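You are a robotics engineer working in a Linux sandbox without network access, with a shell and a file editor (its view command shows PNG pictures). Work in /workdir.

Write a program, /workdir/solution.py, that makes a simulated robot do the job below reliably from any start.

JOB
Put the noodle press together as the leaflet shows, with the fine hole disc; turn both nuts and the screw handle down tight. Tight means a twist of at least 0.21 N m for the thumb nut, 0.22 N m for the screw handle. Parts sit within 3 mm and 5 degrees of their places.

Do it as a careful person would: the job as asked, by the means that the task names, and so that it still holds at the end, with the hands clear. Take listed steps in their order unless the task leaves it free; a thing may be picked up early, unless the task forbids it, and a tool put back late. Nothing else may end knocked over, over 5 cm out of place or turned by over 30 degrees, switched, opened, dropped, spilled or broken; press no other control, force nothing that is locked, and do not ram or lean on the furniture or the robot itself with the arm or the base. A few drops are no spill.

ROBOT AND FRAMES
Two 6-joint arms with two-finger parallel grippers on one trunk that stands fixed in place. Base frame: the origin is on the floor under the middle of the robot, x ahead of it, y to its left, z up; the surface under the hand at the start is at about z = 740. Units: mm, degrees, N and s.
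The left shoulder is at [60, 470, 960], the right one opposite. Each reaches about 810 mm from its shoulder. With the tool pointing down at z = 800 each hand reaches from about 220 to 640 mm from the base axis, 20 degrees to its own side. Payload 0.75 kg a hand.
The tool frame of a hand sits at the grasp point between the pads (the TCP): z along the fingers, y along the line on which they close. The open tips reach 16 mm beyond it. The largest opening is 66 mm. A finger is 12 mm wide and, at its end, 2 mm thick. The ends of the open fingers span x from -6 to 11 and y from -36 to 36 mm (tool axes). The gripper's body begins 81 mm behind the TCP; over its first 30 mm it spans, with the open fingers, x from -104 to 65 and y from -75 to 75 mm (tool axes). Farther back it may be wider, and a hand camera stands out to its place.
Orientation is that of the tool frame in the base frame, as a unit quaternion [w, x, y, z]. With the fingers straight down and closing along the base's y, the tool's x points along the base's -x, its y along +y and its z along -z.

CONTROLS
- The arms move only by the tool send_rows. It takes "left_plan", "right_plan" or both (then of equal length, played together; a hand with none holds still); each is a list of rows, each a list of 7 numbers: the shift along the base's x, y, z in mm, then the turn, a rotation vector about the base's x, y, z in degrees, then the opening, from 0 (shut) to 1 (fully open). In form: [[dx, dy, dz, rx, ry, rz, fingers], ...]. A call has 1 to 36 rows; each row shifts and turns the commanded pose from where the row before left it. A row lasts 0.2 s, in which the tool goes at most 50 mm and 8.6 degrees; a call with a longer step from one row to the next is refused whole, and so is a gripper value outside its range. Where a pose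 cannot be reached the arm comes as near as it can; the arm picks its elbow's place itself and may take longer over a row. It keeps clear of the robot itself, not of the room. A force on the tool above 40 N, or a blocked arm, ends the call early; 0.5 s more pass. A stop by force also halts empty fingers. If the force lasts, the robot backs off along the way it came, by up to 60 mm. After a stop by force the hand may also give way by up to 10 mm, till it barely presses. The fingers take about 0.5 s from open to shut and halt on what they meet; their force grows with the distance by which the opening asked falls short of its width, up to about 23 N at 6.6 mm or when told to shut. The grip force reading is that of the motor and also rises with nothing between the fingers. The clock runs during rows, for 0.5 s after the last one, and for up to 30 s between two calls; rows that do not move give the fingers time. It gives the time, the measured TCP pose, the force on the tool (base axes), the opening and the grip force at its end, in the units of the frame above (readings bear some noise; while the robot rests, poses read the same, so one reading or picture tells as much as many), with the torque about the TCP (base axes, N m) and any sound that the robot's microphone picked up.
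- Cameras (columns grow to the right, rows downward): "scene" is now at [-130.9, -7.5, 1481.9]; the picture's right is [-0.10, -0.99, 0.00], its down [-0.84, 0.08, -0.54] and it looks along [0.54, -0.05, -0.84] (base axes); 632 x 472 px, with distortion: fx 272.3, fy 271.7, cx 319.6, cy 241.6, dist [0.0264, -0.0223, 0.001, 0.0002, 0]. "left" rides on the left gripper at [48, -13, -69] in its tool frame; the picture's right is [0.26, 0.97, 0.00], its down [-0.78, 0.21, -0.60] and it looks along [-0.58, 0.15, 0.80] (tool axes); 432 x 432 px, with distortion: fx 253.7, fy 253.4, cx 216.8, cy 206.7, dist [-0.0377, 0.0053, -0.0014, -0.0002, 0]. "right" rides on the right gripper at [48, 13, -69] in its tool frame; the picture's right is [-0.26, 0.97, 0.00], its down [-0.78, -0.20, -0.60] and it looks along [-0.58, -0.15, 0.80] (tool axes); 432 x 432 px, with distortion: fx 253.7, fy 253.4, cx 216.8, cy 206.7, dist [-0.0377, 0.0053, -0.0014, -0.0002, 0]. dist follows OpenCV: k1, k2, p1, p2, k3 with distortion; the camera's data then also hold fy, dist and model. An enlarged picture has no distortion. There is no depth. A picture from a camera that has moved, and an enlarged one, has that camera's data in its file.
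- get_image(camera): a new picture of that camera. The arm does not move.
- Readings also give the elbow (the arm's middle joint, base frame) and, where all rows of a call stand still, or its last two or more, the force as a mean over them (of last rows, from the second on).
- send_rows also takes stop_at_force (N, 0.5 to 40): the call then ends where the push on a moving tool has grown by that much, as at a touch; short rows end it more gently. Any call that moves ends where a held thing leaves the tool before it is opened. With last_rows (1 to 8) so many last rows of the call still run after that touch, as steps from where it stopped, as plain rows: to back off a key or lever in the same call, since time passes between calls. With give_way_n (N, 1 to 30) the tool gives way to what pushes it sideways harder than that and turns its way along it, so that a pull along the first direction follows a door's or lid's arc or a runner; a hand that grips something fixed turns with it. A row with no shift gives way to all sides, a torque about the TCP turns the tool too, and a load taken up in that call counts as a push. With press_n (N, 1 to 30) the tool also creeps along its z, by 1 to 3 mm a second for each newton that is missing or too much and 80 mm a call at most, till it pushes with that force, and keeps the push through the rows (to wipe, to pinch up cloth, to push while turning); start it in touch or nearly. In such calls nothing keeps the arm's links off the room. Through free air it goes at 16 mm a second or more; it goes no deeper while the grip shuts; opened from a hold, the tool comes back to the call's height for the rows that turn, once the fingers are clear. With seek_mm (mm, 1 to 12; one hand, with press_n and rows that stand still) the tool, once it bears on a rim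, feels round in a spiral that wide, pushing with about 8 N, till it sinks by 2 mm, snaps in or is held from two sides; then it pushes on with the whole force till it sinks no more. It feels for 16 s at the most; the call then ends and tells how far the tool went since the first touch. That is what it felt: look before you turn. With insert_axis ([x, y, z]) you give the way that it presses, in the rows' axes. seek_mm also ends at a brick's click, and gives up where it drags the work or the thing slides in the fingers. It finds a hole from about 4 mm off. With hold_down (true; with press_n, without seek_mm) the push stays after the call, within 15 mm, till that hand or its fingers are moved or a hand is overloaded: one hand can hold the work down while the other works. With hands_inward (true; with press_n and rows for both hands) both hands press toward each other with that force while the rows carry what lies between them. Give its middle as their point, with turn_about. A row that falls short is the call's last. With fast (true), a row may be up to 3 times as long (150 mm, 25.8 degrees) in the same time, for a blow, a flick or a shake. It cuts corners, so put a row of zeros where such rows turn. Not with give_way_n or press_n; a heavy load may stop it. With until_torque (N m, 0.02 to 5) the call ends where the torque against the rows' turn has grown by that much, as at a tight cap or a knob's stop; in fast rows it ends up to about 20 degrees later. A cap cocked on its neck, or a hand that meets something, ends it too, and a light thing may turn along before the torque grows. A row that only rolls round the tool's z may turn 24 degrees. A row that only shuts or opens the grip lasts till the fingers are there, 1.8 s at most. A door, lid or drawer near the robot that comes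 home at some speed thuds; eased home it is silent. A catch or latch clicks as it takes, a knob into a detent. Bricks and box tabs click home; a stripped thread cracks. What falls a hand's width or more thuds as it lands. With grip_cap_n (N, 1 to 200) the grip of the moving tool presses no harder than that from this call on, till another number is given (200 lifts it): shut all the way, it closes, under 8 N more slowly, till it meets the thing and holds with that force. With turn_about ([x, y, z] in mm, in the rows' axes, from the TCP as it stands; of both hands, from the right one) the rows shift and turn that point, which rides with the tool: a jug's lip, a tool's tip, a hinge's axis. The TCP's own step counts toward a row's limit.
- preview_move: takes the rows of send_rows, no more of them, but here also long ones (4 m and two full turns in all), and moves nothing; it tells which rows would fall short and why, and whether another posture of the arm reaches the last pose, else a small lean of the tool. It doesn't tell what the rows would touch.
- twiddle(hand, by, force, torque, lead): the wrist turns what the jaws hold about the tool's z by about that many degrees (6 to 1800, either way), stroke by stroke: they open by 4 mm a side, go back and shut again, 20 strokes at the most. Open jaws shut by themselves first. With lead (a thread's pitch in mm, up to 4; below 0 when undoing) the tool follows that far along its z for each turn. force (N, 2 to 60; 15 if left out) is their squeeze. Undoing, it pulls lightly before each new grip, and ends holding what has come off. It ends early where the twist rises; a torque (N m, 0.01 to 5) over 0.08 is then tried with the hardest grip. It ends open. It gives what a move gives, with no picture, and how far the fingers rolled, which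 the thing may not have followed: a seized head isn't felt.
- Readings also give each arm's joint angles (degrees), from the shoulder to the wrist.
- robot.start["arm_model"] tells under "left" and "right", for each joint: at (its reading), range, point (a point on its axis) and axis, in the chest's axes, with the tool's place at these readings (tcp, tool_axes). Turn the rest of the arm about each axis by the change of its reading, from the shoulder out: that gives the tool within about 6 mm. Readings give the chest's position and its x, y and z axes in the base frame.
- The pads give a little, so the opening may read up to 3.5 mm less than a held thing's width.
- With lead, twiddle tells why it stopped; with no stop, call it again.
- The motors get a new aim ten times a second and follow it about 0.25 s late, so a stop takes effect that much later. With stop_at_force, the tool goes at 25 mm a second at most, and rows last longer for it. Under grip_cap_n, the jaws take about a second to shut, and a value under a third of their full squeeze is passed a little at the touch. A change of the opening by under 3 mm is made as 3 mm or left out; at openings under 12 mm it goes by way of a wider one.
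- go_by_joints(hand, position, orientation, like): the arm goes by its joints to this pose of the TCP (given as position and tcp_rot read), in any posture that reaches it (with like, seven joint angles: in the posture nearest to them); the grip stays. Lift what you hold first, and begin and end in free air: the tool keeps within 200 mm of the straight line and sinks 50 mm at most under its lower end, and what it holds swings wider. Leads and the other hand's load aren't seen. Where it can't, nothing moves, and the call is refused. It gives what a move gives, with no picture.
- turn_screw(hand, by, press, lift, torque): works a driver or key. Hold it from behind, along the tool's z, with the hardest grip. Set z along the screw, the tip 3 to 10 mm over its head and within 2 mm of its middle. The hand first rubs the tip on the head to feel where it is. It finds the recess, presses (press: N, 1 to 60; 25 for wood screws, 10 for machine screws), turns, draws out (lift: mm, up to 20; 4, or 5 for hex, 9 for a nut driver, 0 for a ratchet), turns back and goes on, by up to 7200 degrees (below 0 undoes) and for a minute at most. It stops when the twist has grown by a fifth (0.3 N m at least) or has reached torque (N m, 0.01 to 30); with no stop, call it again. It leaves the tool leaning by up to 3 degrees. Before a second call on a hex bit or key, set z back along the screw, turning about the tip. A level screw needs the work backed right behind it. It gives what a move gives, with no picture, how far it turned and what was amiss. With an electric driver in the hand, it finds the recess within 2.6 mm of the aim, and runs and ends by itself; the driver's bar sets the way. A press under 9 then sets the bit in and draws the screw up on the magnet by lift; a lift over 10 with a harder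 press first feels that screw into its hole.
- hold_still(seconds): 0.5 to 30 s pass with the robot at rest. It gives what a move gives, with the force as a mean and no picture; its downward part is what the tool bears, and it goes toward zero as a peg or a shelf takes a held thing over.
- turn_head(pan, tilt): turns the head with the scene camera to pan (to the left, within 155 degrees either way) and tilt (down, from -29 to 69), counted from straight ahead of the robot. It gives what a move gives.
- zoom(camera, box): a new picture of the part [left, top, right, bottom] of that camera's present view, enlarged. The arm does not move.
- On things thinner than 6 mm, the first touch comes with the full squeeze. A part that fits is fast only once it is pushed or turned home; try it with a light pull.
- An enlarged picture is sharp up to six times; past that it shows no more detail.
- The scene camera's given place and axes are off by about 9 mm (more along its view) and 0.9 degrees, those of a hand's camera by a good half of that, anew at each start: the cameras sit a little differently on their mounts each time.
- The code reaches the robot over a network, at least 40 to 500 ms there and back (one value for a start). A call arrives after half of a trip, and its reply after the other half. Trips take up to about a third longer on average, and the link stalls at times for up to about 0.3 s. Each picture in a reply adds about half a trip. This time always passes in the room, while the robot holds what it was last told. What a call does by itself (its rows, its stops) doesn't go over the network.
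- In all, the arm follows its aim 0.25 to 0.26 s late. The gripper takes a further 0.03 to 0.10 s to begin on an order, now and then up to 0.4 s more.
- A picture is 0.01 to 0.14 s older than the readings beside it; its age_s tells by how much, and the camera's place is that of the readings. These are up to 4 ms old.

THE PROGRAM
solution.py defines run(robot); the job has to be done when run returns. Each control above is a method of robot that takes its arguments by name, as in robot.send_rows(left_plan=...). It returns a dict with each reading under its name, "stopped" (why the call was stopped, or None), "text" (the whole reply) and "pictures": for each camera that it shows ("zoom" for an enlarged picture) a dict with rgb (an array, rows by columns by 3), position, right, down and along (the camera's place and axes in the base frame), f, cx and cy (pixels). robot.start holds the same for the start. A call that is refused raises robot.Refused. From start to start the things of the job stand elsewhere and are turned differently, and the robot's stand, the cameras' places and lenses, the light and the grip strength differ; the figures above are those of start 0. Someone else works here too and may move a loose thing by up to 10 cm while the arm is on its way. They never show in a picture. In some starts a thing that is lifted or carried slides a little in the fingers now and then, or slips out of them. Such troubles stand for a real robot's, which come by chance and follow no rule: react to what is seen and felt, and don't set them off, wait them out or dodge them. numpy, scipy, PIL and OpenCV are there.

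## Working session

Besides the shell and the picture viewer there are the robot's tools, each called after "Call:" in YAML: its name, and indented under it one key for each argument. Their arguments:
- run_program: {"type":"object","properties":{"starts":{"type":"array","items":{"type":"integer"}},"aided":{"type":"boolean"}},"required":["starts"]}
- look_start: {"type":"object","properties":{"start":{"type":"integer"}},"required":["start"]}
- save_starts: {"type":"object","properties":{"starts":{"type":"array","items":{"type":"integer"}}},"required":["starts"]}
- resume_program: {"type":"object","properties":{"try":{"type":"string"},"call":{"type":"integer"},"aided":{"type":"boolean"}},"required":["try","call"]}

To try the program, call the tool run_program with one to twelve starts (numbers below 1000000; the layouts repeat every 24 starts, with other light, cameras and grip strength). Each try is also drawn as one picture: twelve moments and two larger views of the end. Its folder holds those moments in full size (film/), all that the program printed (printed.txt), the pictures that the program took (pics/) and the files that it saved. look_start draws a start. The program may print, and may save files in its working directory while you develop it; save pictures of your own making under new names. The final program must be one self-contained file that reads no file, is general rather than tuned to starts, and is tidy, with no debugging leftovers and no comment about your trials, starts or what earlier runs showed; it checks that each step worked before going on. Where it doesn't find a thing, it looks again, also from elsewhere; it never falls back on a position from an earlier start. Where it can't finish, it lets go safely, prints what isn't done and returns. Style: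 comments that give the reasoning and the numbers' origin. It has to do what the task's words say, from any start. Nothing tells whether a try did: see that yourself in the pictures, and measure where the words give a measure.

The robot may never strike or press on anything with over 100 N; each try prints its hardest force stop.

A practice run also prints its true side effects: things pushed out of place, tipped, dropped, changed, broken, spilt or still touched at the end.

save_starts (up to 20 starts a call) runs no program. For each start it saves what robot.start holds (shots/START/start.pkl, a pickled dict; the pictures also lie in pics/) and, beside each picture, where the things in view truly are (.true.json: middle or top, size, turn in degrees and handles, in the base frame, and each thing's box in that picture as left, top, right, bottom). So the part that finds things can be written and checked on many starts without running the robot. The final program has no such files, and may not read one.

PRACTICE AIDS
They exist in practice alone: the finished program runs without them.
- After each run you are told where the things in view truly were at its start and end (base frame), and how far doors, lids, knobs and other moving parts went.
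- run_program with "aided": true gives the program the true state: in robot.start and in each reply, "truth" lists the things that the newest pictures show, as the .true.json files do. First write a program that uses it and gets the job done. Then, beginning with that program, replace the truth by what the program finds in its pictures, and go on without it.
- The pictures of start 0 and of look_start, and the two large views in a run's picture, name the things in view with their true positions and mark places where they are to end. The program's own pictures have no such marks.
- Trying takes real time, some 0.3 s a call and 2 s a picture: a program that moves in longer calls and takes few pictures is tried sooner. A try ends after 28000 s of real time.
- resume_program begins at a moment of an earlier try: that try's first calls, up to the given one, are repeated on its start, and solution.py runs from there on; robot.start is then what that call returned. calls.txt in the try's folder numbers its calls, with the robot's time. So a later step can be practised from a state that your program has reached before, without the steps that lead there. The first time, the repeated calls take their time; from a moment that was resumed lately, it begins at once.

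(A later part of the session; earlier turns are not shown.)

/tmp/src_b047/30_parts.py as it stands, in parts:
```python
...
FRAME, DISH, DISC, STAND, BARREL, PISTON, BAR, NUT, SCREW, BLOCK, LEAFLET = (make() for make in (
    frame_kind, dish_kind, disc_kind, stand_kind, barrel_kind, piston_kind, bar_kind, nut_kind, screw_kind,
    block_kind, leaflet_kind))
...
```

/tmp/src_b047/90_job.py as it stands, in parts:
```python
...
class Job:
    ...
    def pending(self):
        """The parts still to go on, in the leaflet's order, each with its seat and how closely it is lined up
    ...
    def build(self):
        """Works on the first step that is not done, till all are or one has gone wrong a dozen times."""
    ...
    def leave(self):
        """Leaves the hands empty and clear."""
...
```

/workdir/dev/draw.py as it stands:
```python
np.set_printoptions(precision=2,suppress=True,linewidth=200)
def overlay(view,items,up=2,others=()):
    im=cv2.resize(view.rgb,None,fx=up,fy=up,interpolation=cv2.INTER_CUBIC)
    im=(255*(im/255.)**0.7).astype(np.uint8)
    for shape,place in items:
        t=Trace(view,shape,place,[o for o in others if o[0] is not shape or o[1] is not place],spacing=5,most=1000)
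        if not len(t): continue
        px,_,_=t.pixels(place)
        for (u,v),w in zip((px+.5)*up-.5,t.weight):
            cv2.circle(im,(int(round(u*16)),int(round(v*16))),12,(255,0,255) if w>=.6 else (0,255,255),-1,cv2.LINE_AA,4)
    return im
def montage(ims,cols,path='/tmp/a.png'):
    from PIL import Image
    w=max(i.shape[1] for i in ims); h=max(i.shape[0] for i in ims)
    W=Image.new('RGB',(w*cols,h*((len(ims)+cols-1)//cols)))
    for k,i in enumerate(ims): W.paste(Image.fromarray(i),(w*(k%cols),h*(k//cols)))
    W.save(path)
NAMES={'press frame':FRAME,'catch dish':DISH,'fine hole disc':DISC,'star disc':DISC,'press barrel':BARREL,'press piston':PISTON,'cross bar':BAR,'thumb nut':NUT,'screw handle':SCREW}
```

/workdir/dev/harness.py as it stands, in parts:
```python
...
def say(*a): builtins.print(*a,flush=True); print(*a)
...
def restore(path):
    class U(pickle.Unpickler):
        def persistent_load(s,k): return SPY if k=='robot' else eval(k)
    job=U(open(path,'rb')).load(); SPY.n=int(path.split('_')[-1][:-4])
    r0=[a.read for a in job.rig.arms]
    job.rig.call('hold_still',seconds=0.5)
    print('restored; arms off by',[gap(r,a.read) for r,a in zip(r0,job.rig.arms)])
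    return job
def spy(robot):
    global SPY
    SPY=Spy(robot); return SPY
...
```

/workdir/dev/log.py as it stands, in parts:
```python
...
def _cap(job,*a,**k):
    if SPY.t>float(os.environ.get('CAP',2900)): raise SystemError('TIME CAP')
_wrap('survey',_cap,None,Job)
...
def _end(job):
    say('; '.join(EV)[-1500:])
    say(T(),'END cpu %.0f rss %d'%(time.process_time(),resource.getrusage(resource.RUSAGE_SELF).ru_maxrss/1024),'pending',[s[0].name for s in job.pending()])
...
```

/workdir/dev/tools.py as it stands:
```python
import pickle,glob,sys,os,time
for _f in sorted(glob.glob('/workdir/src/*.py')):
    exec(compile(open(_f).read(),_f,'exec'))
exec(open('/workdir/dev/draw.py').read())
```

```bash
cd /workdir; cat dev/harness.py; cat dev/expL.py; cat tools/build.sh; ls runs | tail -30; grep -n "first nut\|second nut\|Trying\|push short\|lined\|let go" runs/047_start170/log.txt | grep -v "sees" | sed -n 1,90p | cut -c1-180
```

```text
# ======== DEV HARNESS ========
import pickle,time,os,traceback,json,resource,builtins
exec(open('/workdir/dev/draw.py').read())
LOGF=None
def print(*a,**k):
    global LOGF
    LOGF=LOGF or open('log.txt','a',buffering=1)
    builtins.print(*a,**k,file=LOGF)
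def say(*a): builtins.print(*a,flush=True); print(*a)
class Spy:
    def __init__(s,robot): s._r=robot; s.start=robot.start; s.n=0; s.truth={}; s.t=0; s._note(robot.start); s.f=open('readings.txt','a',buffering=1)
    def _note(s,r):
        s.t=r.get('time',s.t)
        if r.get('truth'): s.now=r['truth']; s.truth.update({t['name']+(str(i) if 'nut' in t['name'] else ''):t for i,t in enumerate(r['truth'])})
    def __getattr__(s,name):
        f=getattr(s._r,name)
        if name=='Refused': return f
        def g(**kw):
            s.n+=1; r=f(**kw); s._note(r)
            if name!='zoom':
                h='left' if 'left_plan' in kw else 'right'
                s.f.write(json.dumps([s.n,s.t,h,len(kw.get(h+'_plan',[])),*[r.get(h+'_'+k) for k in('position','joint angles','ft_force','torque','opening','finger_force')],r.get('stopped')])+'\n')
            if r.get('stopped'): print('  !! stop at call',s.n,name,r['stopped'])
            if 'heard' in r.get('text','').lower(): print('  !! sound at',s.n,[l for l in r['text'].split('\n') if 'heard' in l.lower()])
            return r
        return g
SPY=None; LOGV=[]
_fitted=Rig.fitted
def fitted(self,*a,**k):
    f=_fitted(self,*a,**k); LOGV[:]=[f]; return f
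Rig.fitted=fitted
_observe=Rig.observe
def observe(self,view,node,*a,**k):
    before=node.place; cam=view.camera
    ok=_observe(self,view,node,*a,**k); f=LOGV[-1]
    name=getattr(node,'name','fingers'); d=gap(before,f.place)
    tr=''
    if "now" in SPY.__dict__ and node not in self.arms:
        T=[t for t in SPY.now if NAMES.get(t['name']) is node.kind]
        if T:
            t=min(T,key=lambda t:norm(node.middle-t['centre'])); tr=' err %s tilt %.1f/%s'%(np.round(node.middle-t['centre'],1),tilt_of(node.place),t.get('tilt'))
    print('    [%d] %s sees %-7s %s sc %.2f n %d sur %.1f d %s%s'%(SPY.n,cam.name,name,'ok' if ok else 'NO',f.score,f.count,f.surprise,np.round(d,1),tr))
    os.makedirs('ov',exist_ok=True); big=view.width>700
    if not big or not os.path.exists('ov/%04d.pkl'%SPY.n) or not ok:
        pickle.dump(dict(jpg=cv2.imencode('.jpg',view.rgb,[cv2.IMWRITE_JPEG_QUALITY,95])[1],f=view.f,cx=view.cx,cy=view.cy,place=view.place,cam=cam.name,
            things=[(t.kind.name,t.place) for t in self.things],jaws=[(a.opening,a.place) for a in self.arms],name=name,fit=f.place,ok=ok,prior=before,
            spread=self.belief.expect(node,cam)[1],truth=SPY.__dict__.get('now')),open('ov/%04d.pkl'%SPY.n,'wb'))
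    return ok
Rig.observe=observe
_settle=Arm.settle
def settle(self,tool,*a,**k):
    n=SPY.n; _settle(self,tool,*a,**k); print('    settle %s in %d: %s'%(self.hand,SPY.n-n,gap(self.place,tool)))
Arm.settle=settle
def _globals():
    return {k:v for k,v in globals().items() if isinstance(v,(Kind,type)) and getattr(v,'__module__',None)==Kind.__module__}
def checkpoint(job,label=''):
    G=_globals(); ids={id(v):k for k,v in G.items()}; ids.update({id(v.shape):k+'.shape' for k,v in G.items() if isinstance(v,Kind)})
    class P(pickle.Pickler):
        def persistent_id(s,o): return 'robot' if o is job.rig.robot else ids.get(id(o))
    job.rig.last={k:v for k,v in job.rig.last.items() if k!='pictures'}
    with open('ck_%d.pkl'%SPY.n,'wb') as f: P(f).dump(job)
    print('== checkpoint',SPY.n,label,'t=%.0f cpu=%.0f'%(SPY.t,time.process_time()))
def restore(path):
    class U(pickle.Unpickler):
        def persistent_load(s,k): return SPY if k=='robot' else eval(k)
    job=U(open(path,'rb')).load(); SPY.n=int(path.split('_')[-1][:-4])
    r0=[a.read for a in job.rig.arms]
    job.rig.call('hold_still',seconds=0.5)
    print('restored; arms off by',[gap(r,a.read) for r,a in zip(r0,job.rig.arms)])
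    return job
def spy(robot):
    global SPY
    SPY=Spy(robot); return SPY
def truth(*names):
    for t in SPY.__dict__.get('now',[]):
        if any(n in t['name'].split() for n in names) and t['centre'][2]>758 or t['centre'][2]<700: print('    TRUTH',*[v for k,v in t.items() if k not in('box','size')])
def guarded(job,f):
    try: f()
    except Exception:
        checkpoint(job,'CRASH'); raise
np.set_printoptions(precision=1,suppress=True,linewidth=200)
def topple(job,t,k):
    rig=job.rig; r=np.random.default_rng(int(abs(rig.last['left_position'][0]*1000))+k)
    _,A,g=min(Planner(rig,t).options(rig.arms),key=rating)
    pick(rig,A,t,g)
    P=Planner(rig,t); opts=[]
    for spot in grid(np.arange(rig.near+110,560,40),np.arange(-440,441,40),[TABLE]):
        if P.obstacles.room(np.array([[*spot+10*UP,0]]),table=False,enough=200)>45:
            for yaw in range(0,360,30):
                s=Seat(None,upright(*spot,yaw)@t.kind.tipped(58)); c=P.strain(A,A.hold,s)
                if c<4: opts.append((r.random(),s))
    c,s=min(opts,key=rating); print('topple at',s.place[:3,3],yaw_of(s.place))
    way=s.way(inv(t.local)); rig.travel(A,A.reach(way[0])); A.glide(shifted(way[-1],5*UP),8)
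    A.load=None; A.grip(WIDEST); A.glide(shifted(A.place,50*way_out(A.place,True)),8); rig.forget(t); rig.park(A)
def run(robot):
    job=Job(spy(robot)); rig=job.rig
    try:
        job.wake()
        for k,t in enumerate((job.piston,job.piston,job.barrel,job.piston)):
            for _ in range(2):
                try: job.recover(True); job.survey(); topple(job,t,k); break
                except Trouble as e: say('topple failed',e)
            seat=Seat(job.frame, pose((0, 0, LEDGE + 3)), 12, 50) if t is job.barrel else Seat(job.barrel,pose(),60,25)
            for j in range(5):
                try:
                    job.recover(False); job.survey(); checkpoint(job,'toppled')
                    if t not in rig.things: say('MISSING'); job.sweep(t)
                    say(T(),t.name,'toppled',t.toppled,t.middle,t.place[:3,2],[(x['centre'],x.get('tilt')) for x in SPY.now if t.name in x['name']])
                    if t.parent is None and not t.toppled: break
                    P=Planner(rig,t); taken=lambda place: min(map(rating, P.options(rig.arms, place)), default=None)
                    m=None if k==1 and j==0 else P.aside(rig.arms,taken)
                    if not m:
                        lying = shifted(t.place, (TABLE - t.outline[:, 2].min()) * UP)
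                        m=Planner(rig,t,None,FROM_SIDE[t.kind]).aside(rig.arms,taken,lying)
                    if not m: say('NO MOVE'); break
                    say('   ',m.arm.hand,'cost %.1f'%m.cost,'hold',m.grip.hold[:3,3],'rel tilt %.0f'%(180-tilt_of(m.grip.hold)),'take tilt %.0f'%(180-tilt_of(m.thing.place@m.grip.hold)),'to',m.seat.place[:3,3],'tilt %.0f'%tilt_of(m.seat.place))
                    job.shift(m)
                except Trouble as e: say('failed',e)
        job.leave()
    except Exception:
        say(traceback.format_exc()); checkpoint(job,'CRASH')
    finally: _end(job)
#!/usr/bin/env python3
import glob,sys,os
os.chdir('/workdir')
s='\n\n\n'.join(open(f).read().strip('\n') for f in sorted(glob.glob('src/*.py'))+sys.argv[1:])+'\n'
exec(compile(s,'s','exec'),{'__name__':'s'}); open('solution.py','w').write(s); print(s.count('\n'),'lines')
044_start127
044_start128
044_start74
044_start98
045_start120
045_start125
045_start129
045_start130
045_start131
045_start145
045_start147
045_start148
045_start150
045_start98
046_start146
046_start149
046_start152
046_start153
046_start154
046_start155
047_start144
047_start147
047_start148
047_start151
047_start169
047_start170
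047_start173
047_start176
047_start177
047_start179
79:    push short [-2.   0.7 -3.7] [1.4, -1.1, 15.4]
80:[73 t=140]   let go piston None tilt 0.5 tool None
92:    push short [-0.4 -0.8 -2.2] [1.9, 1.3, 7.3]
93:    push short [-2.  -0.3 -4.9] [-0.9, 0.9, 14.7]
94:[95 t=177]   let go screw None tilt 93.7 tool None
101:    push short [ 0.5 -3.6 -0.2] [12.8, 20.0, -7.7]
103:    push short [ 4.5 -8.5 -0.2] [11.6, 20.7, -8.4]
105:    push short [ 10.1 -14.8  -0.1] [9.9, 23.3, -9.4]
107:    push short [ 13.3 -19.6   0. ] [8.1, 22.4, -9.4]
109:    push short [ 12.3 -19.6  -0.2] [6.4, 22.6, -9.9]
117:    push short [-0.3 -6.4  0. ] [13.9, 20.7, -9.1]
119:    push short [  1.6 -10.3   0.1] [13.7, 21.6, -9.9]
121:    push short [  2.4 -11.3   0. ] [13.2, 20.5, -10.7]
123:    push short [ 0.8 -9.  -0.1] [12.7, 19.9, -11.2]
125:    push short [-2.6 -6.4 -0.4] [14.6, 16.9, -10.2]
133:    push short [-5.9 -2.8  0.4] [17.1, 17.1, -1.2]
135:    push short [-6.2 -0.9  0.5] [16.5, 14.7, -3.0]
137:    push short [-7.3 -0.3  0.2] [16.8, 15.9, -1.8]
139:    push short [-8.9 -0.2  0.2] [17.2, 13.4, -4.1]
141:    push short [-7.3 -0.5  1.2] [14.4, 11.8, -2.7]
143:    push short [-6.2 -0.7  1.1] [14.3, 12.4, -3.1]
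145:    push short [-4.1 -1.6  0.4] [5.1, -0.9, -5.6]
147:    push short [-2.3 -2.3  0.2] [2.8, -0.5, -3.6]
149:    push short [-1.5 -2.8  0. ] [2.3, 2.9, -4.5]
186:[214 t=378]   lined [-0.3  0.1 -0.8 -0.1 -0.2  0.3]
187:    push short [ 0.3 -0.2  0.5] [-2.2, 6.9, 3.8]
188:[215 t=380]   let go dish [ 0.  -0.4 13.9] tilt 0.1 tool [-41.1 -29.2  34.2]
227:[267 t=474]   lined [-0.  -0.7 -1.4  0.1 -0.8  0.7]
228:    push short [ 0.   1.1 -0. ] [-5.5, 14.4, -0.4]
229:[268 t=476]   let go disc [ 1.1  1.4 96.1] tilt 0.7 tool [  1.2  -6.7 106.9]
259:[317 t=564]   lined [ 0.3  0.3 -0.2  0.1 -0.2  0.2]
260:    push short [ 0.5  0.4 -1.3] [0.0, -1.8, 2.1]
261:    push short [ 0.5  0.8 -1. ] [0.2, -0.3, 2.6]
262:[319 t=568]   let go barrel [ 0.3  0.4 77. ] tilt 0.1 tool [  0.7  -2.2 129.9]
294:[366 t=630]   lined [ 0.5 -0.  -0.8  0.   0.  -0. ]
295:    push short [-0.2 -0.1 -1. ] [1.8, 1.2, 1.6]
296:    push short [-0.3  0.1 -0.3] [0.4, 1.9, 3.4]
297:    push short [-0.9  0.3 -1. ] [1.0, 0.0, 5.7]
298:[369 t=638]   let go piston [ 1.7  0.3 -1. ] tilt 0.3 tool [ 2.2  1.7 71.8]
326:[412 t=684]   lined [ 0.5 -0.2 -0.9 -0.1  0.2  0.1]
327:    push short [ 0.1 -0.2 -2.2] [0.7, 1.4, -0.6]
328:    push short [-0.   0.  -1.1] [0.4, 1.4, -0.5]
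329:    push short [-0.1 -0.4 -1.5] [0.4, 0.7, -0.9]
330:[415 t=690]   let go bar [ -0.6   0.3 189.6] tilt 0.2 tool [  3.4   0.2 210.1]
343:== checkpoint 436 first nut t=699 cpu=1027
344:[436 t=699] PICK first nut left from [649.2  53.4 740. ] tilt 50 w 29.7 back False
352:[448 t=747] LAY first nut [345.7   0.  740. ]
354:    push short [-1.5  1.9 -4.5] [-5.9, 6.7, 7.6]
355:[452 t=758]   let go first nut None tilt 0.4 tool None
357:[456 t=762] ADVANCED first nut False [ 107.4 -204.2    0.1]
365:== checkpoint 472 first nut t=768 cpu=1054
366:[472 t=768] PICK first nut right from [348.4  -3.1 740. ] tilt 0 w 29.7 back False
374:[487 t=802] BRING first nut
384:[497 t=829]   lined [-0.5  0.2  0.6  0.1 -0.1 -0.3]
385:    push short [ 0.4 -0.1 -1.6] [12.0, 12.5, 3.2]
386:    push short [ 0.1 -0.3 -4.4] [11.9, 12.8, 4.1]
387:[499 t=833]   let go first nut [-75.1  -0.8 211.4] tilt 0.7 tool [-74.7  -0.1 232.1]
393:[508 t=847]   stroke first nut [1.2 7.2 0.8] off [-0.2 -0.3  0.5  0.   0.  -0.1] open 27.8 33.0
397:[514 t=858]   stroke first nut [0.5 7.4 0.5] off [-0.3 -0.2 -0.4 -0.   0.1 -0.2] open 28.4 33.1
401:[520 t=870]   stroke first nut [0.3 6.5 0.6] off [-0.1 -0.6 -0.6  0.   0.2 -0.1] open 29.0 32.6
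406:[527 t=885]   stroke first nut [0.2 5.3 0.5] off [-0.3 -0.6  1.  -0.  -0.1  0. ] open 29.0 33.0
410:[533 t=897]   stroke first nut [0.2 4.2 0.3] off [-0.8 -0.4  0.8 -0.  -0.2 -0.4] open 27.8 33.7
415:[541 t=915]   stroke first nut [0.2 2.9 0.3] off [ 0.5  0.1 -0.9  0.   0.1  0. ] open 28.6 32.3
420:[548 t=930]   stroke first nut [0.1 1.9 0.3] off [ 1.  -0.2  0.   0.  -0.1 -0.1] open 28.8 32.9
424:[555 t=947]   stroke first nut [0.  0.8 0.5] off [-0.7 -0.5  0.4  0.   0.2 -0.4] open 29.0 32.8
430:[580 t=970] ADVANCED first nut True [0.1 0.1 0.1]
437:== checkpoint 596 second nut t=976 cpu=1065
438:[596 t=976] PICK second nut right from [ 520.8 -312.9  740. ] tilt 0 w 29.7 back False
446:[611 t=1005] BRING second nut
456:[620 t=1021]   lined [-0.3  0.2 -0.1  0.4 -0.  -0. ]
457:    push short [-0.9 -1.5 -5. ] [2.5, 3.4, 15.4]
458:    push short [-1.2 -2.2 -8. ] [2.2, 4.2, 13.8]
459:[622 t=1025]   let go second nut [ 72.3  -1.3 215. ] tilt 1.4 tool [ 72.4  -1.1 235.7]
472:[633 t=1039]   FORGET second nut [ 315.6 -177.8  955. ]
473:[633 t=1039] TROUBLE the fingers missed the second nut on its thread
474:Trying again, as the fingers missed the second nut on its thread.
480:== checkpoint 651 second nut t=1051 cpu=1079
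484:[654 t=1067]   SWEEP second nut
487:[662 t=1088]   FORGET second nut [ 309.2 -480.   754.8]
490:[669 t=1114]   FORGET second nut [311.3 611.8 754.9]
493:[680 t=1150]   FORGET second nut [ 303.7 -524.   754.8]
496:[701 t=1212]   FORGET second nut [264.4 455.1 754.8]
499:[705 t=1222]   FORGET second nut [406.1 326.6 754.9]
502:[711 t=1239]   FORGET second nut [269.4 560.6 754.9]
503:[715 t=1248] TROUBLE the second nut is not to be found
504:Trying again, as the second nut is not to be found.
511:== checkpoint 731 second nut t=1254 cpu=1120
512:[731 t=1254] PICK second nut left from [278.1 570.7 755. ] tilt 10 w 29.7 back False
515:[736 t=1286] TROUBLE the second nut is not where it was
516:Trying again, as the second nut is not where it was.
```

```bash
cd /workdir; cat > dev/expM.py <<'E'
def run(robot):
    spy(robot); job=restore(os.environ.get('CK','/workdir/runs/047_start179/ck_110.pkl'))
    p=job.pending
    job.pending=lambda: [s for s in Job.pending(job) if s[0] is job.dish]
    def go():
        try: job.build()
        except Trouble as t: say('Giving up',t)
        job.leave()
    try:
        globals()['checkpoint']=lambda *a:None
        go()
    finally: _end(job)
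E
tools/build.sh dev/harness.py dev/log.py dev/expM.py; sed -n 105,112p runs/047_start179/calls.txt
```

```text
3164 lines
105 167.6 s zoom
106 167.9 s zoom
107 168.2 s zoom
108 168.6 s zoom
109 168.9 s zoom
110 169.3 s zoom
111 177.4 s send_rows
112 178.7 s send_rows
```

Call:
resume_program:
  try: "047_start179"
  call: 110
  aided: true

```text
start 179: the program ran to its end; ended at 333 s after 93 calls; force stops 0; side effects: none; picture: runs/048_start179/film.png
truly, at the start (base frame, mm): press frame middle [465.0, 244.0, 850.0], turned -151.0 degrees; catch dish middle [545.0, 419.0, 748.0], turned 81.0 degrees; fine hole disc middle [300.0, 440.0, 753.0], turned -90.0 degrees; press barrel middle [377.0, 68.0, 770.0], turned 92.0 degrees; press piston middle [346.0, -277.0, 777.0], turned -156.0 degrees; cross bar middle [474.0, -224.0, 751.0], turned 124.0 degrees; thumb nut middle [503.0, -14.0, 748.0], turned 78.0 degrees; thumb nut middle [470.0, 89.0, 748.0], turned -151.0 degrees; screw handle middle [398.0, -42.0, 752.0], turned -59.0 degrees; star disc middle [300.0, 340.0, 753.0], turned -90.0 degrees; noodle press leaflet middle [740.0, 183.0, 873.0], turned -85.0 degrees
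truly, at the end (base frame, mm): press frame middle [465.0, 244.0, 850.0], turned -151.0 degrees; catch dish middle [466.0, 243.0, 762.0], turned 143.0 degrees; fine hole disc middle [300.0, 440.0, 753.0], turned -90.0 degrees; press barrel middle [377.0, 68.0, 770.0], turned 92.0 degrees; press piston middle [346.0, -277.0, 777.0], turned -156.0 degrees; cross bar middle [474.0, -224.0, 751.0], turned 124.0 degrees; thumb nut middle [503.0, -14.0, 748.0], turned 78.0 degrees; thumb nut middle [470.0, 89.0, 748.0], turned -151.0 degrees; screw handle middle [398.0, -42.0, 752.0], turned -59.0 degrees; star disc middle [300.0, 340.0, 753.0], turned -90.0 degrees
dish@3.1; dish@1.8; [dish]
[203 t=333] END cpu 16 rss 304 pending []
```

```bash
cd /workdir; cat runs/048_start179/log.txt | cut -c1-170 | head -90
```

```text
restored; arms off by [array([-0.4, -0.3,  2.2,  0. , -0.2, -0.1]), array([-0.1,  0.1,  0. ,  0. ,  0.1, -0.1])]
    [131] scene sees frame   ok sc 0.79 n 585 sur 0.5 d [ 1.7  0.6 -2.  -0.   0.  -0. ] err [ 3.3  4.2 -0. ] tilt 0.1/0
    [131] scene sees bar     ok sc 0.95 n 357 sur 0.1 d [ 0.6 -0.2 -0.7 -0.  -0.  -0. ] err [5.9 2.6 6.1] tilt 0.1/0
    [131] scene sees screw   ok sc 0.64 n 162 sur 0.1 d [ 0.6  0.  -0.9  0.  -0.   0. ] err [ 5.2  3.3 -0.5] tilt 93.0/93
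    [131] scene sees barrel  ok sc 0.70 n 177 sur 0.3 d [-1.9 -0.3  3.  -0.1 -0.2 -8.4] err [3.2 3.1 0. ] tilt 0.1/0
    [131] scene sees block   ok sc 0.91 n 215 sur 1.2 d [-2.   1.   3.6  0.   0.1 -0.2]
    [131] scene sees piston  ok sc 0.74 n 196 sur 0.1 d [-0.5  0.3  0.8 -0.  -0.  -0.1] err [ 5.6  3.2 -5.5] tilt 0.1/0
    [131] scene sees disc    ok sc 0.91 n 70 sur 0.0 d [ 0.3  0.2 -0.6  0.   0.   0.8] err [1.9 2.1 0.5] tilt 0.0/0
    [131] scene sees disc    ok sc 0.90 n 69 sur 0.0 d [ 0.2  0.3 -0.4  0.  -0.   0. ] err [1.4 1.8 0.5] tilt 0.0/0
    [131] scene sees first nut ok sc 0.97 n 53 sur 0.0 d [ 0.1 -0.1 -0.2  0.   0.  -0.2] err [4.2 3.8 1.9] tilt 0.0/0
    [131] scene sees second nut ok sc 0.87 n 54 sur 0.0 d [ 0.1  0.  -0.3 -0.   0.   0.1] err [3.8 3.6 1.9] tilt 0.0/0
    [131] scene sees dish    ok sc 0.91 n 347 sur 0.2 d [-0.1 -0.4  0.3 -1.9 -0.7  1.9] err [ 2.1  3.1 -0. ] tilt 12.9/13
  rehearsed None 0 7.9
[131 t=171] PICK dish left from [458.  341.6 750.1] tilt 48 w 3.5 back False
    [133] left sees dish    ok sc 0.97 n 354 sur 0.5 d [ 1.7  1.   0.   0.2 -0.2 -0.4] err [ 3.3  3.5 -0.5] tilt 12.9/13
    [135] left sees dish    ok sc 0.98 n 388 sur 0.1 d [-0.1  0.1  0.   0.  -0.   0.2] err [ 3.2  3.5 -0.5] tilt 12.9/13
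    settle left in 2: [ 0.7  0.1  0.  -0.1 -0.3  0.1]
    [138] left sees dish    ok sc 0.96 n 395 sur 0.3 d [-0.2  0.1  0.3  0.   0.   0. ] err [ 3.   3.6 -0.4] tilt 12.8/13
[141 t=203]   grasped left 2.9 24.0
    [143] left sees dish    ok sc 0.95 n 355 sur 2.1 d [ 1.1  1.6  0.1 -0.9  0.5 -1.2] err [ 3.   3.7 -0.4] tilt 13.6/14
[143 t=205]   picked 2.9 22.9 in hand [-0.6 -0.5 -1.7 -1.1  0.8  1.4]
[143 t=205] BRING dish
    [145] left sees dish    ok sc 0.91 n 356 sur 0.2 d [ 0.2  0.1  0.1  0.  -0.1  0.1] err [ 2.3  3.4 -0.6] tilt 0.6/1
    [146] left sees frame   ok sc 0.75 n 384 sur 0.3 d [-0.7 -0.1  0.1 -0.   0.1  0.2] err [ 3.4  3.8 -0. ] tilt 0.1/0
    [148] left sees frame   ok sc 0.95 n 198 sur 0.9 d [ 0.1 -0.2 -0.1  0.2  0.  -0.1] err [ 3.6  3.5 -0. ] tilt 0.0/0
    [150] left sees frame   ok sc 0.80 n 197 sur 4.7 d [ 0.4  1.1  0.8 -0.4 -0.   0.5] err [ 3.7  4.2 -0. ] tilt 0.1/0
    [152] left sees frame   ok sc 0.79 n 186 sur 2.1 d [-0.6  0.6 -0.   0.1  0.2 -0.5] err [ 3.6  4.5 -0. ] tilt 0.1/0
    settle left in 3: [-0.5  0.   0.2 -0.  -0.  -0. ]
    [156] left sees frame   ok sc 0.74 n 103 sur 0.7 d [ 0.1 -0.  -0.1  0.1  0.  -0. ] err [ 3.7  4.4 -0. ] tilt 0.1/0
    [156] left sees dish    ok sc 0.58 n 101 sur 0.2 d [-0.   0.1 -0.1 -0.  -0.   0. ] err [ 4.2  3.8 -1.4] tilt 0.2/1
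[156 t=229]   lined [ 0.6  0.5 -0.5 -0.1 -0.1 -0. ]
    push short [-0.2 -0.3 -0.6] [-6.2, 1.5, 3.8]
[157 t=231]   let go dish [ 1.1  0.1 15.3] tilt 0.3 tool [46.8 15.2 31.4]
[160 t=236]   inserted
    [164] left sees frame   ok sc 0.83 n 490 sur 1.3 d [ 0.3  0.5 -0.9  0.3 -0.2  0.1] err [ 3.6  4.2 -0. ] tilt 0.0/0
    [165] left sees frame   ok sc 0.62 n 513 sur 1.0 d [ 0.3  0.1  0.1  0.   0.  -0. ] err [ 3.7  4.2 -0. ] tilt 0.0/0
    [165] left sees dish    ok sc 0.89 n 484 sur 1.1 d [ 3.1  1.1 -0.2 -0.  -0.   0. ] err [3.8 4.4 0. ] tilt 0.1/0
    [167] left sees frame   ok sc 0.83 n 543 sur 0.2 d [ 0.2  0.3 -0.  -0.1 -0.1  0.1] err [ 3.7  4.4 -0. ] tilt 0.1/0
    [168] left sees frame   ok sc 0.57 n 444 sur 1.0 d [-0.2 -0.1  0.4  0.   0.  -0. ] err [ 3.6  4.3 -0. ] tilt 0.1/0
    [168] left sees dish    ok sc 0.91 n 474 sur 0.7 d [-0.1 -0.4 -0.3  0.   0.  -0. ] err [3.7 4.3 0. ] tilt 0.1/0
[168 t=255]   inspected dish [ 3.1 -0.5 14. ] tilt 0.0 world [2.9 1.1]
    TRUTH press frame [465.0, 244.0, 850.0] -151.0 0 [740.0, 960.0]
    TRUTH catch dish [468.0, 245.0, 762.0] 142.0 0 [754.0, 771.0]
[168 t=255] PICK dish left from [471.7 249.3 754. ] tilt 44 w 3.5 back True
    [172] left sees dish    ok sc 0.94 n 260 sur 0.3 d [ 0.3 -0.6  0.5  0.1  0.   0. ] err [3.9 4.  0. ] tilt 0.1/0
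    [174] left sees dish    ok sc 0.94 n 230 sur 0.3 d [-0.3 -0.2  0.3  0.   0.  -0. ] err [3.8 3.9 0.1] tilt 0.1/0
    settle left in 3: [-0.6 -0.4  0.4 -0.1  0.2  0.2]
    [178] left sees dish    ok sc 0.93 n 267 sur 0.4 d [ 0.3  0.4 -0.1  0.  -0.   0. ] err [4.  4.1 0. ] tilt 0.1/0
[181 t=286]   grasped left 3.1 23.2
    [183] left sees dish    ok sc 0.90 n 218 sur 1.0 d [-0.4  1.1  0.9 -0.9  0.2  0.3] err [4.4 4.  0.2] tilt 1.1/1
[183 t=287]   picked 3.1 23.3 in hand [ 0.1  0.5 -2.6  0.7  0.8 -0.1]
    settle left in 4: [-0.1 -0.9 -0.  -0.   0.2  0.1]
    [188] left sees frame   ok sc 0.77 n 95 sur 1.0 d [ 0.5  0.3  0.4  0.   0.1 -0. ] err [ 4.2  4.  -0. ] tilt 0.1/0
    [188] left sees dish    ok sc 0.89 n 232 sur 0.4 d [-0.1  0.  -0.1  0.2  0.1 -0. ] err [ 3.9  3.9 -0.4] tilt 0.3/0
    settle left in 2: [-0.5  0.4 -0.7  0.  -0.1  0. ]
    [191] left sees frame   ok sc 0.74 n 91 sur 0.5 d [ 0.  -0.1  0.2  0.   0.  -0. ] err [ 4.2  4.  -0. ] tilt 0.1/0
    [191] left sees dish    ok sc 0.89 n 225 sur 0.0 d [-0.1 -0.  -0.   0.   0.1 -0. ] err [ 3.9  3.8 -0.5] tilt 0.1/1
[191 t=306]   lined [ 0.7 -0.3  0.5 -0.   0.1 -0. ]
    push short [ 0.2  0.7 -0.5] [-6.1, 1.8, 3.3]
[192 t=308]   let go dish [-0.1 -1.  14.7] tilt 0.5 tool [-10.7  45.4  30.8]
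[195 t=313]   inserted
    [198] left sees frame   ok sc 0.82 n 482 sur 0.6 d [-0.2  0.3 -0.9  0.2 -0.1  0. ] err [ 4.1  3.8 -0. ] tilt 0.1/0
    [199] left sees frame   ok sc 0.62 n 510 sur 1.2 d [ 0.3  0.1  0.2 -0.1 -0.  -0. ] err [ 4.2  3.9 -0. ] tilt 0.1/0
    [199] left sees dish    ok sc 0.88 n 481 sur 0.4 d [ 1.7 -0.7 -0.2  0.  -0.   0. ] err [4.9 4.4 0. ] tilt 0.1/0
    [201] left sees frame   ok sc 0.81 n 544 sur 0.2 d [ 0.1  0.6 -0.3 -0.  -0.   0.1] err [ 4.2  4.1 -0. ] tilt 0.1/0
    [202] left sees frame   ok sc 0.56 n 439 sur 0.4 d [-0.1  0.   0.4  0.   0.  -0. ] err [ 4.2  4.1 -0. ] tilt 0.1/0
    [202] left sees dish    ok sc 0.91 n 473 sur 0.8 d [-0.1 -0.5 -0.3  0.   0.  -0. ] err [4.9 4.4 0. ] tilt 0.1/0
[202 t=326]   inspected dish [ 1.  -1.5 14. ] tilt 0.0 world [ 1.6 -0.8]
    TRUTH press frame [465.0, 244.0, 850.0] -151.0 0 [740.0, 960.0]
    TRUTH catch dish [466.0, 243.0, 762.0] 143.0 0 [754.0, 771.0]
[202 t=326] ADVANCED dish True [ 1.8 -0.   0. ]
dish@3.1; dish@1.8; [dish]
[203 t=333] END cpu 16 rss 304 pending []
```

```bash
cd /workdir; cat > dev/expM.py <<'E'
def run(robot):
    spy(robot); job=restore('/workdir/runs/047_start170/ck_596.pkl')
    job.pending=lambda: [s for s in Job.pending(job) if s[0].kind is NUT]
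    def go():
        try: job.build()
        except Trouble as t: say('Giving up',t)
        job.leave()
    try:
        globals()['checkpoint']=lambda *a:None
        go()
    finally: _end(job)
E
sed -i "s/CAP',2900/CAP',2900/" dev/log.py; tools/build.sh dev/harness.py dev/log.py dev/expM.py; sed -n 425,460p runs/047_start170/log.txt | cut -c1-170
```

```text
3163 lines
  !! stop at call 556 send_rows stopped in row 23 (right hand): the torque grew by the amount asked; the commanded pose is now the measured one
[577 t=967]   TWIST 0.32 idle 0.06 27.8 33.2 10:-0.08/63 12:0.01/63 15:0.08/63 17:0.12/63 20:0.19/61 23:0.20/59 26:0.26/57 29:0.31/55 32:0.30/53 35:0.39/51 35:-0.08/51
    [580] right sees bar     ok sc 0.86 n 116 sur 0.5 d [ 0.1  0.1 -0.7  0.   0.1 -0.1] err [0.1 0.6 6.1] tilt 0.2/0
    [580] right sees frame   ok sc 0.86 n 116 sur 0.5 d [  0.9  -1.4 189.3  -0.    0.   -0.1] err [-0.3  1.  -0.1] tilt 0.2/0
    [580] right sees first nut ok sc 0.74 n 152 sur 0.0 d [-0.1  0.   0.   0.1  0.  -0. ] err [-0.1  0.9  1.9] tilt 0.3/0
[580 t=970] ADVANCED first nut True [0.1 0.1 0.1]
    [596] scene sees bar     ok sc 0.75 n 368 sur 0.7 d [ 0.7  0.5 -0.9 -0.  -0.  -0. ] err [0.7 0.9 6. ] tilt 0.2/0
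    [596] scene sees frame   ok sc 0.75 n 368 sur 0.7 d [  2.   -1.  189.1  -0.   -0.   -0.2] err [ 0.3  1.3 -0.1] tilt 0.2/0
    [596] scene sees screw   ok sc 0.74 n 141 sur 0.1 d [ 0.5 -0.4 -0.6  0.  -0.   0. ] err [ 2.2 -0.  -0.5] tilt 93.0/93
    [596] scene sees block   ok sc 0.92 n 170 sur 0.3 d [-0.8  0.4  1.1  0.   0.1 -0. ]
    [596] scene sees disc    ok sc 0.90 n 68 sur 0.0 d [ 0.1  0.1 -0.1  0.  -0.   0. ] err [-0.8  1.1  0.5] tilt 0.1/0
    [596] scene sees second nut ok sc 0.74 n 47 sur 0.0 d [-0.  -0.1 -0.1  0.   0.  -0. ] err [-0.1  1.1  1.9] tilt 0.0/0
== checkpoint 596 second nut t=976 cpu=1065
[596 t=976] PICK second nut right from [ 520.8 -312.9  740. ] tilt 0 w 29.7 back False
    [599] right sees second nut ok sc 0.78 n 162 sur 0.6 d [ 0.5  0.2 -0.2  0.   0.1 -5. ] err [0.1 1.1 1.9] tilt 0.1/0
    [601] right sees second nut ok sc 0.78 n 159 sur 0.2 d [ 0.3  0.  -0.5  0.   0.1  1.1] err [0.3 1.1 1.8] tilt 0.2/0
    settle right in 4: [-0.5 -0.  -0.9  0.   0.1  0.1]
    [606] right sees second nut ok sc 0.75 n 159 sur 0.2 d [ 0.2 -0.1 -0.3 -0.  -0.   0.3] err [0.4 1.  1.8] tilt 0.2/0
[609 t=1003]   grasped right 28.8 33.4
    [611] right sees second nut ok sc 0.67 n 147 sur 0.4 d [-0.6 -0.4  0.3 -0.3 -0.3  0. ] err [0.7 0.4 2.2] tilt 0.4/0
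[611 t=1005]   picked 28.8 32.9 in hand [ 0.4 -0.2 -0.8  0.4 -0.2  0.1]
[611 t=1005] BRING second nut
    [613] right sees second nut ok sc 0.70 n 143 sur 0.1 d [-0.   0.2 -0.1  0.2  0.2 -0. ] err [-0.2  0.2  1.8] tilt 0.7/1
    [614] right sees bar     ok sc 0.81 n 235 sur 1.2 d [ 1.7  2.2 -2.3 -0.4  0.3 -0.1] err [1.4 1.7 6. ] tilt 0.2/0
    [614] right sees frame   ok sc 0.81 n 235 sur 1.2 d [  2.4   0.6 187.7  -0.5   0.3  -0.1] err [ 0.9  1.8 -0.1] tilt 0.2/0
    [616] right sees bar     ok sc 0.81 n 259 sur 1.0 d [ 0.1  0.4 -0.3 -0.1 -0.  -0.2] err [1.4 1.7 6. ] tilt 0.3/0
    [616] right sees frame   ok sc 0.81 n 259 sur 1.0 d [  1.   -1.  189.7  -0.1   0.   -0.1] err [ 0.9  1.8 -0.1] tilt 0.3/0
    settle right in 3: [ 0.5 -0.4  0.1 -0.1  0.1  0.1]
    [620] right sees bar     ok sc 0.77 n 278 sur 1.2 d [ 0.3  0.4 -0.2 -0.1  0.  -0.1] err [1.5 1.8 6. ] tilt 0.3/0
    [620] right sees frame   ok sc 0.77 n 278 sur 1.2 d [  1.2  -0.7 189.8  -0.1   0.   -0.2] err [ 0.9  1.8 -0.1] tilt 0.3/0
    [620] right sees second nut ok sc 0.69 n 155 sur 0.1 d [ 0.   0.1  0.   0.3  0.1 -0. ] err [-0.9 -0.7  2.9] tilt 0.4/1
[620 t=1021]   lined [-0.3  0.2 -0.1  0.4 -0.  -0. ]
    push short [-0.9 -1.5 -5. ] [2.5, 3.4, 15.4]
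    push short [-1.2 -2.2 -8. ] [2.2, 4.2, 13.8]
[622 t=1025]   let go second nut [ 72.3  -1.3 215. ] tilt 1.4 tool [ 72.4  -1.1 235.7]
[624 t=1028]   inserted
```

Call:
resume_program:
  try: "047_start170"
  call: 596
  aided: true

```text
start 170: the program ran to its end; ended at 1228 s after 140 calls; force stops 0; side effects: none; picture: runs/049_start170/film.png
truly, at the start (base frame, mm): press frame middle [492.0, 72.0, 850.0], turned -56.0 degrees; catch dish middle [597.0, 384.0, 748.0], turned 99.0 degrees; fine hole disc middle [403.0, 335.0, 753.0], turned -95.0 degrees; press barrel middle [661.0, 207.0, 770.0], turned -179.0 degrees; press piston middle [445.0, -98.0, 777.0], turned 94.0 degrees; cross bar middle [619.0, -207.0, 751.0], turned -112.0 degrees; thumb nut middle [521.0, -314.0, 748.0], turned -154.0 degrees; thumb nut middle [649.0, 52.0, 748.0], turned -13.0 degrees; screw handle middle [335.0, -87.0, 752.0], turned 21.0 degrees; star disc middle [400.0, 240.0, 753.0], turned -90.0 degrees
truly, at the end (base frame, mm): press frame middle [369.0, -131.0, 850.0], turned -137.0 degrees; catch dish middle [370.0, -131.0, 762.0], turned 106.0 degrees; fine hole disc middle [369.0, -130.0, 816.0], turned 77.0 degrees; press barrel middle [370.0, -131.0, 848.0], turned 153.0 degrees; press piston middle [370.0, -132.0, 855.0], turned 117.0 degrees; cross bar middle [369.0, -132.0, 941.0], turned -137.0 degrees; thumb nut middle [314.0, -181.0, 952.0], turned 154.0 degrees; thumb nut middle [424.0, -80.0, 952.0], turned 51.0 degrees; screw handle middle [430.0, -526.0, 752.0], turned -99.0 degrees; star disc middle [400.0, 240.0, 753.0], turned -90.0 degrees
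0.36; [second nut]
[736 t=1228] END cpu 13 rss 267 pending []
```

```bash
cd /workdir; cat runs/049_start170/log.txt | cut -c1-170 | sed -n 8,75p
```

```text
[612 t=980] PICK second nut right from [ 520.9 -313.   740. ] tilt 0 w 29.7 back False
    [615] right sees second nut ok sc 0.78 n 161 sur 0.6 d [ 0.4  0.4 -0.3  0.   0.1  5.2] err [0.1 1.1 1.9] tilt 0.1/0
    [617] right sees second nut ok sc 0.73 n 159 sur 0.2 d [ 0.3 -0.1 -0.5  0.   0.1 -1. ] err [0.3 1.  1.8] tilt 0.2/0
    settle right in 1: [ 0.5 -0.1  0.7 -0.1  0.  -0. ]
    [619] right sees second nut ok sc 0.69 n 158 sur 0.1 d [ 0.  -0.  -0.2  0.  -0.  -0.2] err [0.3 1.  1.8] tilt 0.2/0
[622 t=998]   grasped right 27.8 33.3
    [624] right sees second nut ok sc 0.67 n 125 sur 0.9 d [ 0.1 -1.5  0.3 -0.9 -0.4  0. ] err [0.5 0.5 2.2] tilt 1.1/1
[624 t=1000]   picked 27.8 33.5 in hand [ 2.6 -0.3  0.7  0.8  0.  -0.1]
[624 t=1000] BRING second nut
    [626] right sees second nut ok sc 0.71 n 127 sur 0.5 d [-0.   0.4 -0.   1.   0.2 -0. ] err [-0.4  0.5  1.7] tilt 1.2/1
    [627] right sees bar     ok sc 0.82 n 239 sur 0.9 d [ 1.4  1.9 -2.1 -0.4  0.3 -0.2] err [1.5 1.7 6. ] tilt 0.2/0
    [627] right sees frame   ok sc 0.82 n 239 sur 0.9 d [  2.1   0.4 187.9  -0.4   0.3  -0.1] err [ 1.   1.9 -0.2] tilt 0.2/0
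    [629] right sees bar     ok sc 0.83 n 259 sur 0.9 d [ 0.3  0.2 -0.2 -0.1  0.1 -0.2] err [1.8 1.6 6. ] tilt 0.3/0
    [629] right sees frame   ok sc 0.83 n 259 sur 0.9 d [  1.2  -1.2 189.8  -0.1   0.1  -0.1] err [ 1.3  1.7 -0.1] tilt 0.2/0
    settle right in 5: [ 0.1  0.2  0.1 -0.1  0.1 -0.2]
    [635] right sees bar     ok sc 0.75 n 276 sur 0.7 d [-0.   0.3 -0.  -0.  -0.  -0. ] err [1.7 1.7 6. ] tilt 0.3/0
    [635] right sees frame   ok sc 0.75 n 276 sur 0.7 d [  0.8  -0.8 189.9  -0.1   0.   -0.1] err [ 1.2  1.8 -0.1] tilt 0.2/0
    [635] right sees second nut ok sc 0.65 n 136 sur 0.2 d [ 0.1  0.1 -0.1  0.4 -0.   0. ] err [-0.1 -0.2  1.9] tilt 0.5/1
[635 t=1021]   lined [ 0.4 -0.3 -0.1  0.5 -0.1  0.3]
    push short [-1.  -0.4 -6.2] [0.2, 2.2, 18.3]
    push short [-1.4 -2.  -9.5] [2.6, 2.9, 19.1]
    [638] right sees second nut ok sc 0.60 n 119 sur 7.6 d [ 0.4 -0.2 -1.  -8.  10.  -1.1] err [ 2.7  1.  -1.4] tilt 11.4/16
    push short [-0.4  0.  -1.1] [-0.1, 0.3, -6.6]
    settle right in 2: [-0.3 -0.1  0.4  0.1 -0.4  0.1]
    [642] right sees bar     ok sc 0.65 n 192 sur 3.1 d [-0.6 -1.   0.8  0.1 -0.1  0. ] err [1.3 1.5 6. ] tilt 0.2/0
    [642] right sees frame   ok sc 0.65 n 192 sur 3.1 d [  0.   -2.  190.8   0.1  -0.1  -0.1] err [ 0.9  1.6 -0.1] tilt 0.2/0
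    [642] right sees second nut ok sc 0.55 n 128 sur 0.7 d [ 0.2 -0.1  0.1 -0.5 -0.3 -0.7] err [-0.6  4.3 -1.2] tilt 0.9/4
    settle right in 4: [ 0.  -0.2 -1.1 -0.1  0.2  0.1]
    [647] right sees bar     ok sc 0.65 n 193 sur 0.7 d [-0.2 -0.3  0.2  0.1 -0.  -0. ] err [1.3 1.4 6. ] tilt 0.2/0
    [647] right sees frame   ok sc 0.65 n 193 sur 0.7 d [  0.5  -1.5 190.2   0.   -0.   -0.1] err [ 0.9  1.6 -0.1] tilt 0.2/0
    [647] right sees second nut ok sc 0.54 n 127 sur 0.2 d [ 0.  -0.  -0.1 -0.3 -0.1 -0.1] err [-0.8  4.2 -1.8] tilt 0.2/3
[647 t=1051]   lined [ 0.1  0.5  1.3 -0.2 -0.2 -0.3]
    push short [-0.2 -0.8 -2.7] [-0.7, -0.8, 7.2]
    push short [-0.4 -1.4 -9.8] [0.7, -3.2, 21.7]
    [650] right sees second nut ok sc 0.49 n 131 sur 0.0 d [-0.  -0.   0.  -0.2  0.  -0. ] err [-0.1  4.  -1.2] tilt 0.7/3
    push short [ 0.3 -0.6 -0.5] [0.2, -0.1, -5.7]
    settle right in 3: [ 0.3  0.4 -0.2 -0.1 -0.2  0.1]
    [655] right sees bar     ok sc 0.72 n 141 sur 0.4 d [-0.1  0.  -0.3 -0.1 -0.1 -0.1] err [1.2 1.3 6. ] tilt 0.2/0
    [655] right sees frame   ok sc 0.72 n 141 sur 0.4 d [  0.7  -1.4 189.7  -0.1  -0.1  -0.1] err [ 0.9  1.5 -0.1] tilt 0.2/0
    [655] right sees second nut ok sc 0.69 n 124 sur 0.3 d [-0.2  0.1 -0.1  0.1  0.5  0. ] err [ 4.1 -1.9 -1.3] tilt 0.9/3
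    settle right in 1: [ 0.3 -0.1  0.9 -0.  -0.1 -0. ]
    [657] right sees bar     ok sc 0.76 n 136 sur 0.1 d [-0.  -0.1 -0.1 -0.  -0.  -0. ] err [1.2 1.3 6. ] tilt 0.2/0
    [657] right sees frame   ok sc 0.76 n 136 sur 0.1 d [  0.6  -1.3 189.9  -0.   -0.   -0.1] err [ 0.9  1.5 -0.1] tilt 0.2/0
    [657] right sees second nut ok sc 0.69 n 127 sur 0.1 d [-0.  -0.  -0.   0.   0.2 -0. ] err [ 4.2 -1.4 -0.6] tilt 0.3/2
[657 t=1077]   lined [ 0.1  0.1 -0.6  0.   0.2 -0.1]
    push short [-0.9 -0.4 -4.9] [-0.7, 2.8, 15.5]
    push short [-0.9 -0.3 -9.5] [-2.8, 2.1, 20.0]
    [660] right sees second nut ok sc 0.66 n 119 sur 0.5 d [ 0.3 -0.1  0.2 -0.7 -1.1 -0.1] err [ 3.9 -2.  -1.3] tilt 1.6/1
    push short [-0.1  0.6 -0.8] [-0.2, 0.8, -5.7]
    settle right in 2: [ 0.3 -0.4  0.5 -0.1 -0.2  0.1]
    [664] right sees bar     ok sc 0.79 n 324 sur 0.9 d [ 1.   1.3 -0.9 -0.2  0.4 -0.2] err [1.5 1.6 6. ] tilt 0.3/0
    [664] right sees frame   ok sc 0.79 n 324 sur 0.9 d [  1.7   0.2 189.1  -0.3   0.4  -0.3] err [ 1.1  1.6 -0.1] tilt 0.2/0
    [664] right sees second nut ok sc 0.57 n 131 sur 0.2 d [-0.1 -0.1  0.1 -0.1 -0.2 -0.1] err [ 2.2  1.7 -1.3] tilt 0.2/2
    settle right in 1: [ 0.1  0.5  0.1  0.  -0.  -0.1]
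    [666] right sees bar     ok sc 0.77 n 336 sur 0.5 d [-0.   0.  -0.2 -0.1  0.1 -0. ] err [1.5 1.6 6. ] tilt 0.3/0
    [666] right sees frame   ok sc 0.77 n 336 sur 0.5 d [  0.7  -1.1 189.8  -0.1   0.1  -0.2] err [ 1.1  1.6 -0.1] tilt 0.2/0
    [666] right sees second nut ok sc 0.59 n 127 sur 0.1 d [-0.  -0.   0.1 -0.  -0.2 -0.1] err [ 2.8  1.8 -1.2] tilt 0.1/2
[666 t=1096]   lined [-0.1 -0.3 -0.2  0.1 -0.3 -0. ]
    push short [-1.1 -1.  -1.5] [1.1, 2.4, 3.8]
    push short [-0.6 -1.3 -2.5] [2.4, 2.0, 2.9]
    [669] right sees second nut ok sc 0.57 n 122 sur 0.9 d [ 0.5  0.5 -0.   1.4 -1.4 -0.1] err [ 2.2  1.2 -1.5] tilt 2.6/1
[669 t=1100]   let go second nut [ 73.7   0.1 209.5] tilt 2.6 tool [ 77.   -0.6 232.1]
[671 t=1103]   inserted
    [674] right sees bar     ok sc 0.75 n 124 sur 0.3 d [-0.2 -0.1  0.6 -0.  -0.1  0. ] err [1.5 1.5 6. ] tilt 0.3/0
    [674] right sees frame   ok sc 0.75 n 124 sur 0.3 d [  0.5  -1.2 190.5  -0.    0.   -0.2] err [ 1.1  1.6 -0.1] tilt 0.2/0
    [674] right sees second nut ok sc 0.63 n 152 sur 3.4 d [-2.5 -1.3  0.5 -1.6 -0.3 -0.2] err [-0.3  0.2  1. ] tilt 2.1/0
    settle right in 2: [ 0.2  0.3  0.2  0.1  0.1 -0.2]
[678 t=1116]   stroke second nut [1.4 6.  2.4] off [ 0.7  0.4 -0.6  0.2  0.1 -0.3] open 29.2 32.8
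```

```bash
cd /workdir; cat dev/show.py; UP=1.6 COLS=2 python3 dev/show.py 049_start170 627 635 657 666 && echo ok
```

```text
# usage: show.py run call [call...]  -> /tmp/a.png with overlays
exec(open('/workdir/dev/tools.py').read())
K={k.name:k for k in list(globals().values()) if isinstance(k,Kind)}
class C: place=np.eye(4); arm=None
ims=[]; up=float(os.environ.get('UP',1)); d=sorted(glob.glob('/workdir/runs/'+sys.argv[1]+'*'))[0]
for n in sys.argv[2:]:
    e=pickle.load(open(d+'/ov/%04d.pkl'%int(n),'rb')); C.place=e['place']
    v=View(dict(rgb=cv2.imdecode(e['jpg'],1),f=e['f'],cx=e['cx'],cy=e['cy']),C)
    it=[(K[k].shape,p) for k,p in e['things']]+[(jaws(o),p) for o,p in e['jaws']]
    im=overlay(v,[] if os.environ.get('RAW') else it,up,it); cv2.putText(im,'%s %s %s'%(n,e['name'],e['ok']),(3,14),0,.5,(255,0,0),1); ims.append(im)
montage(ims,min(len(ims),int(os.environ.get('COLS',3))))
ok
```

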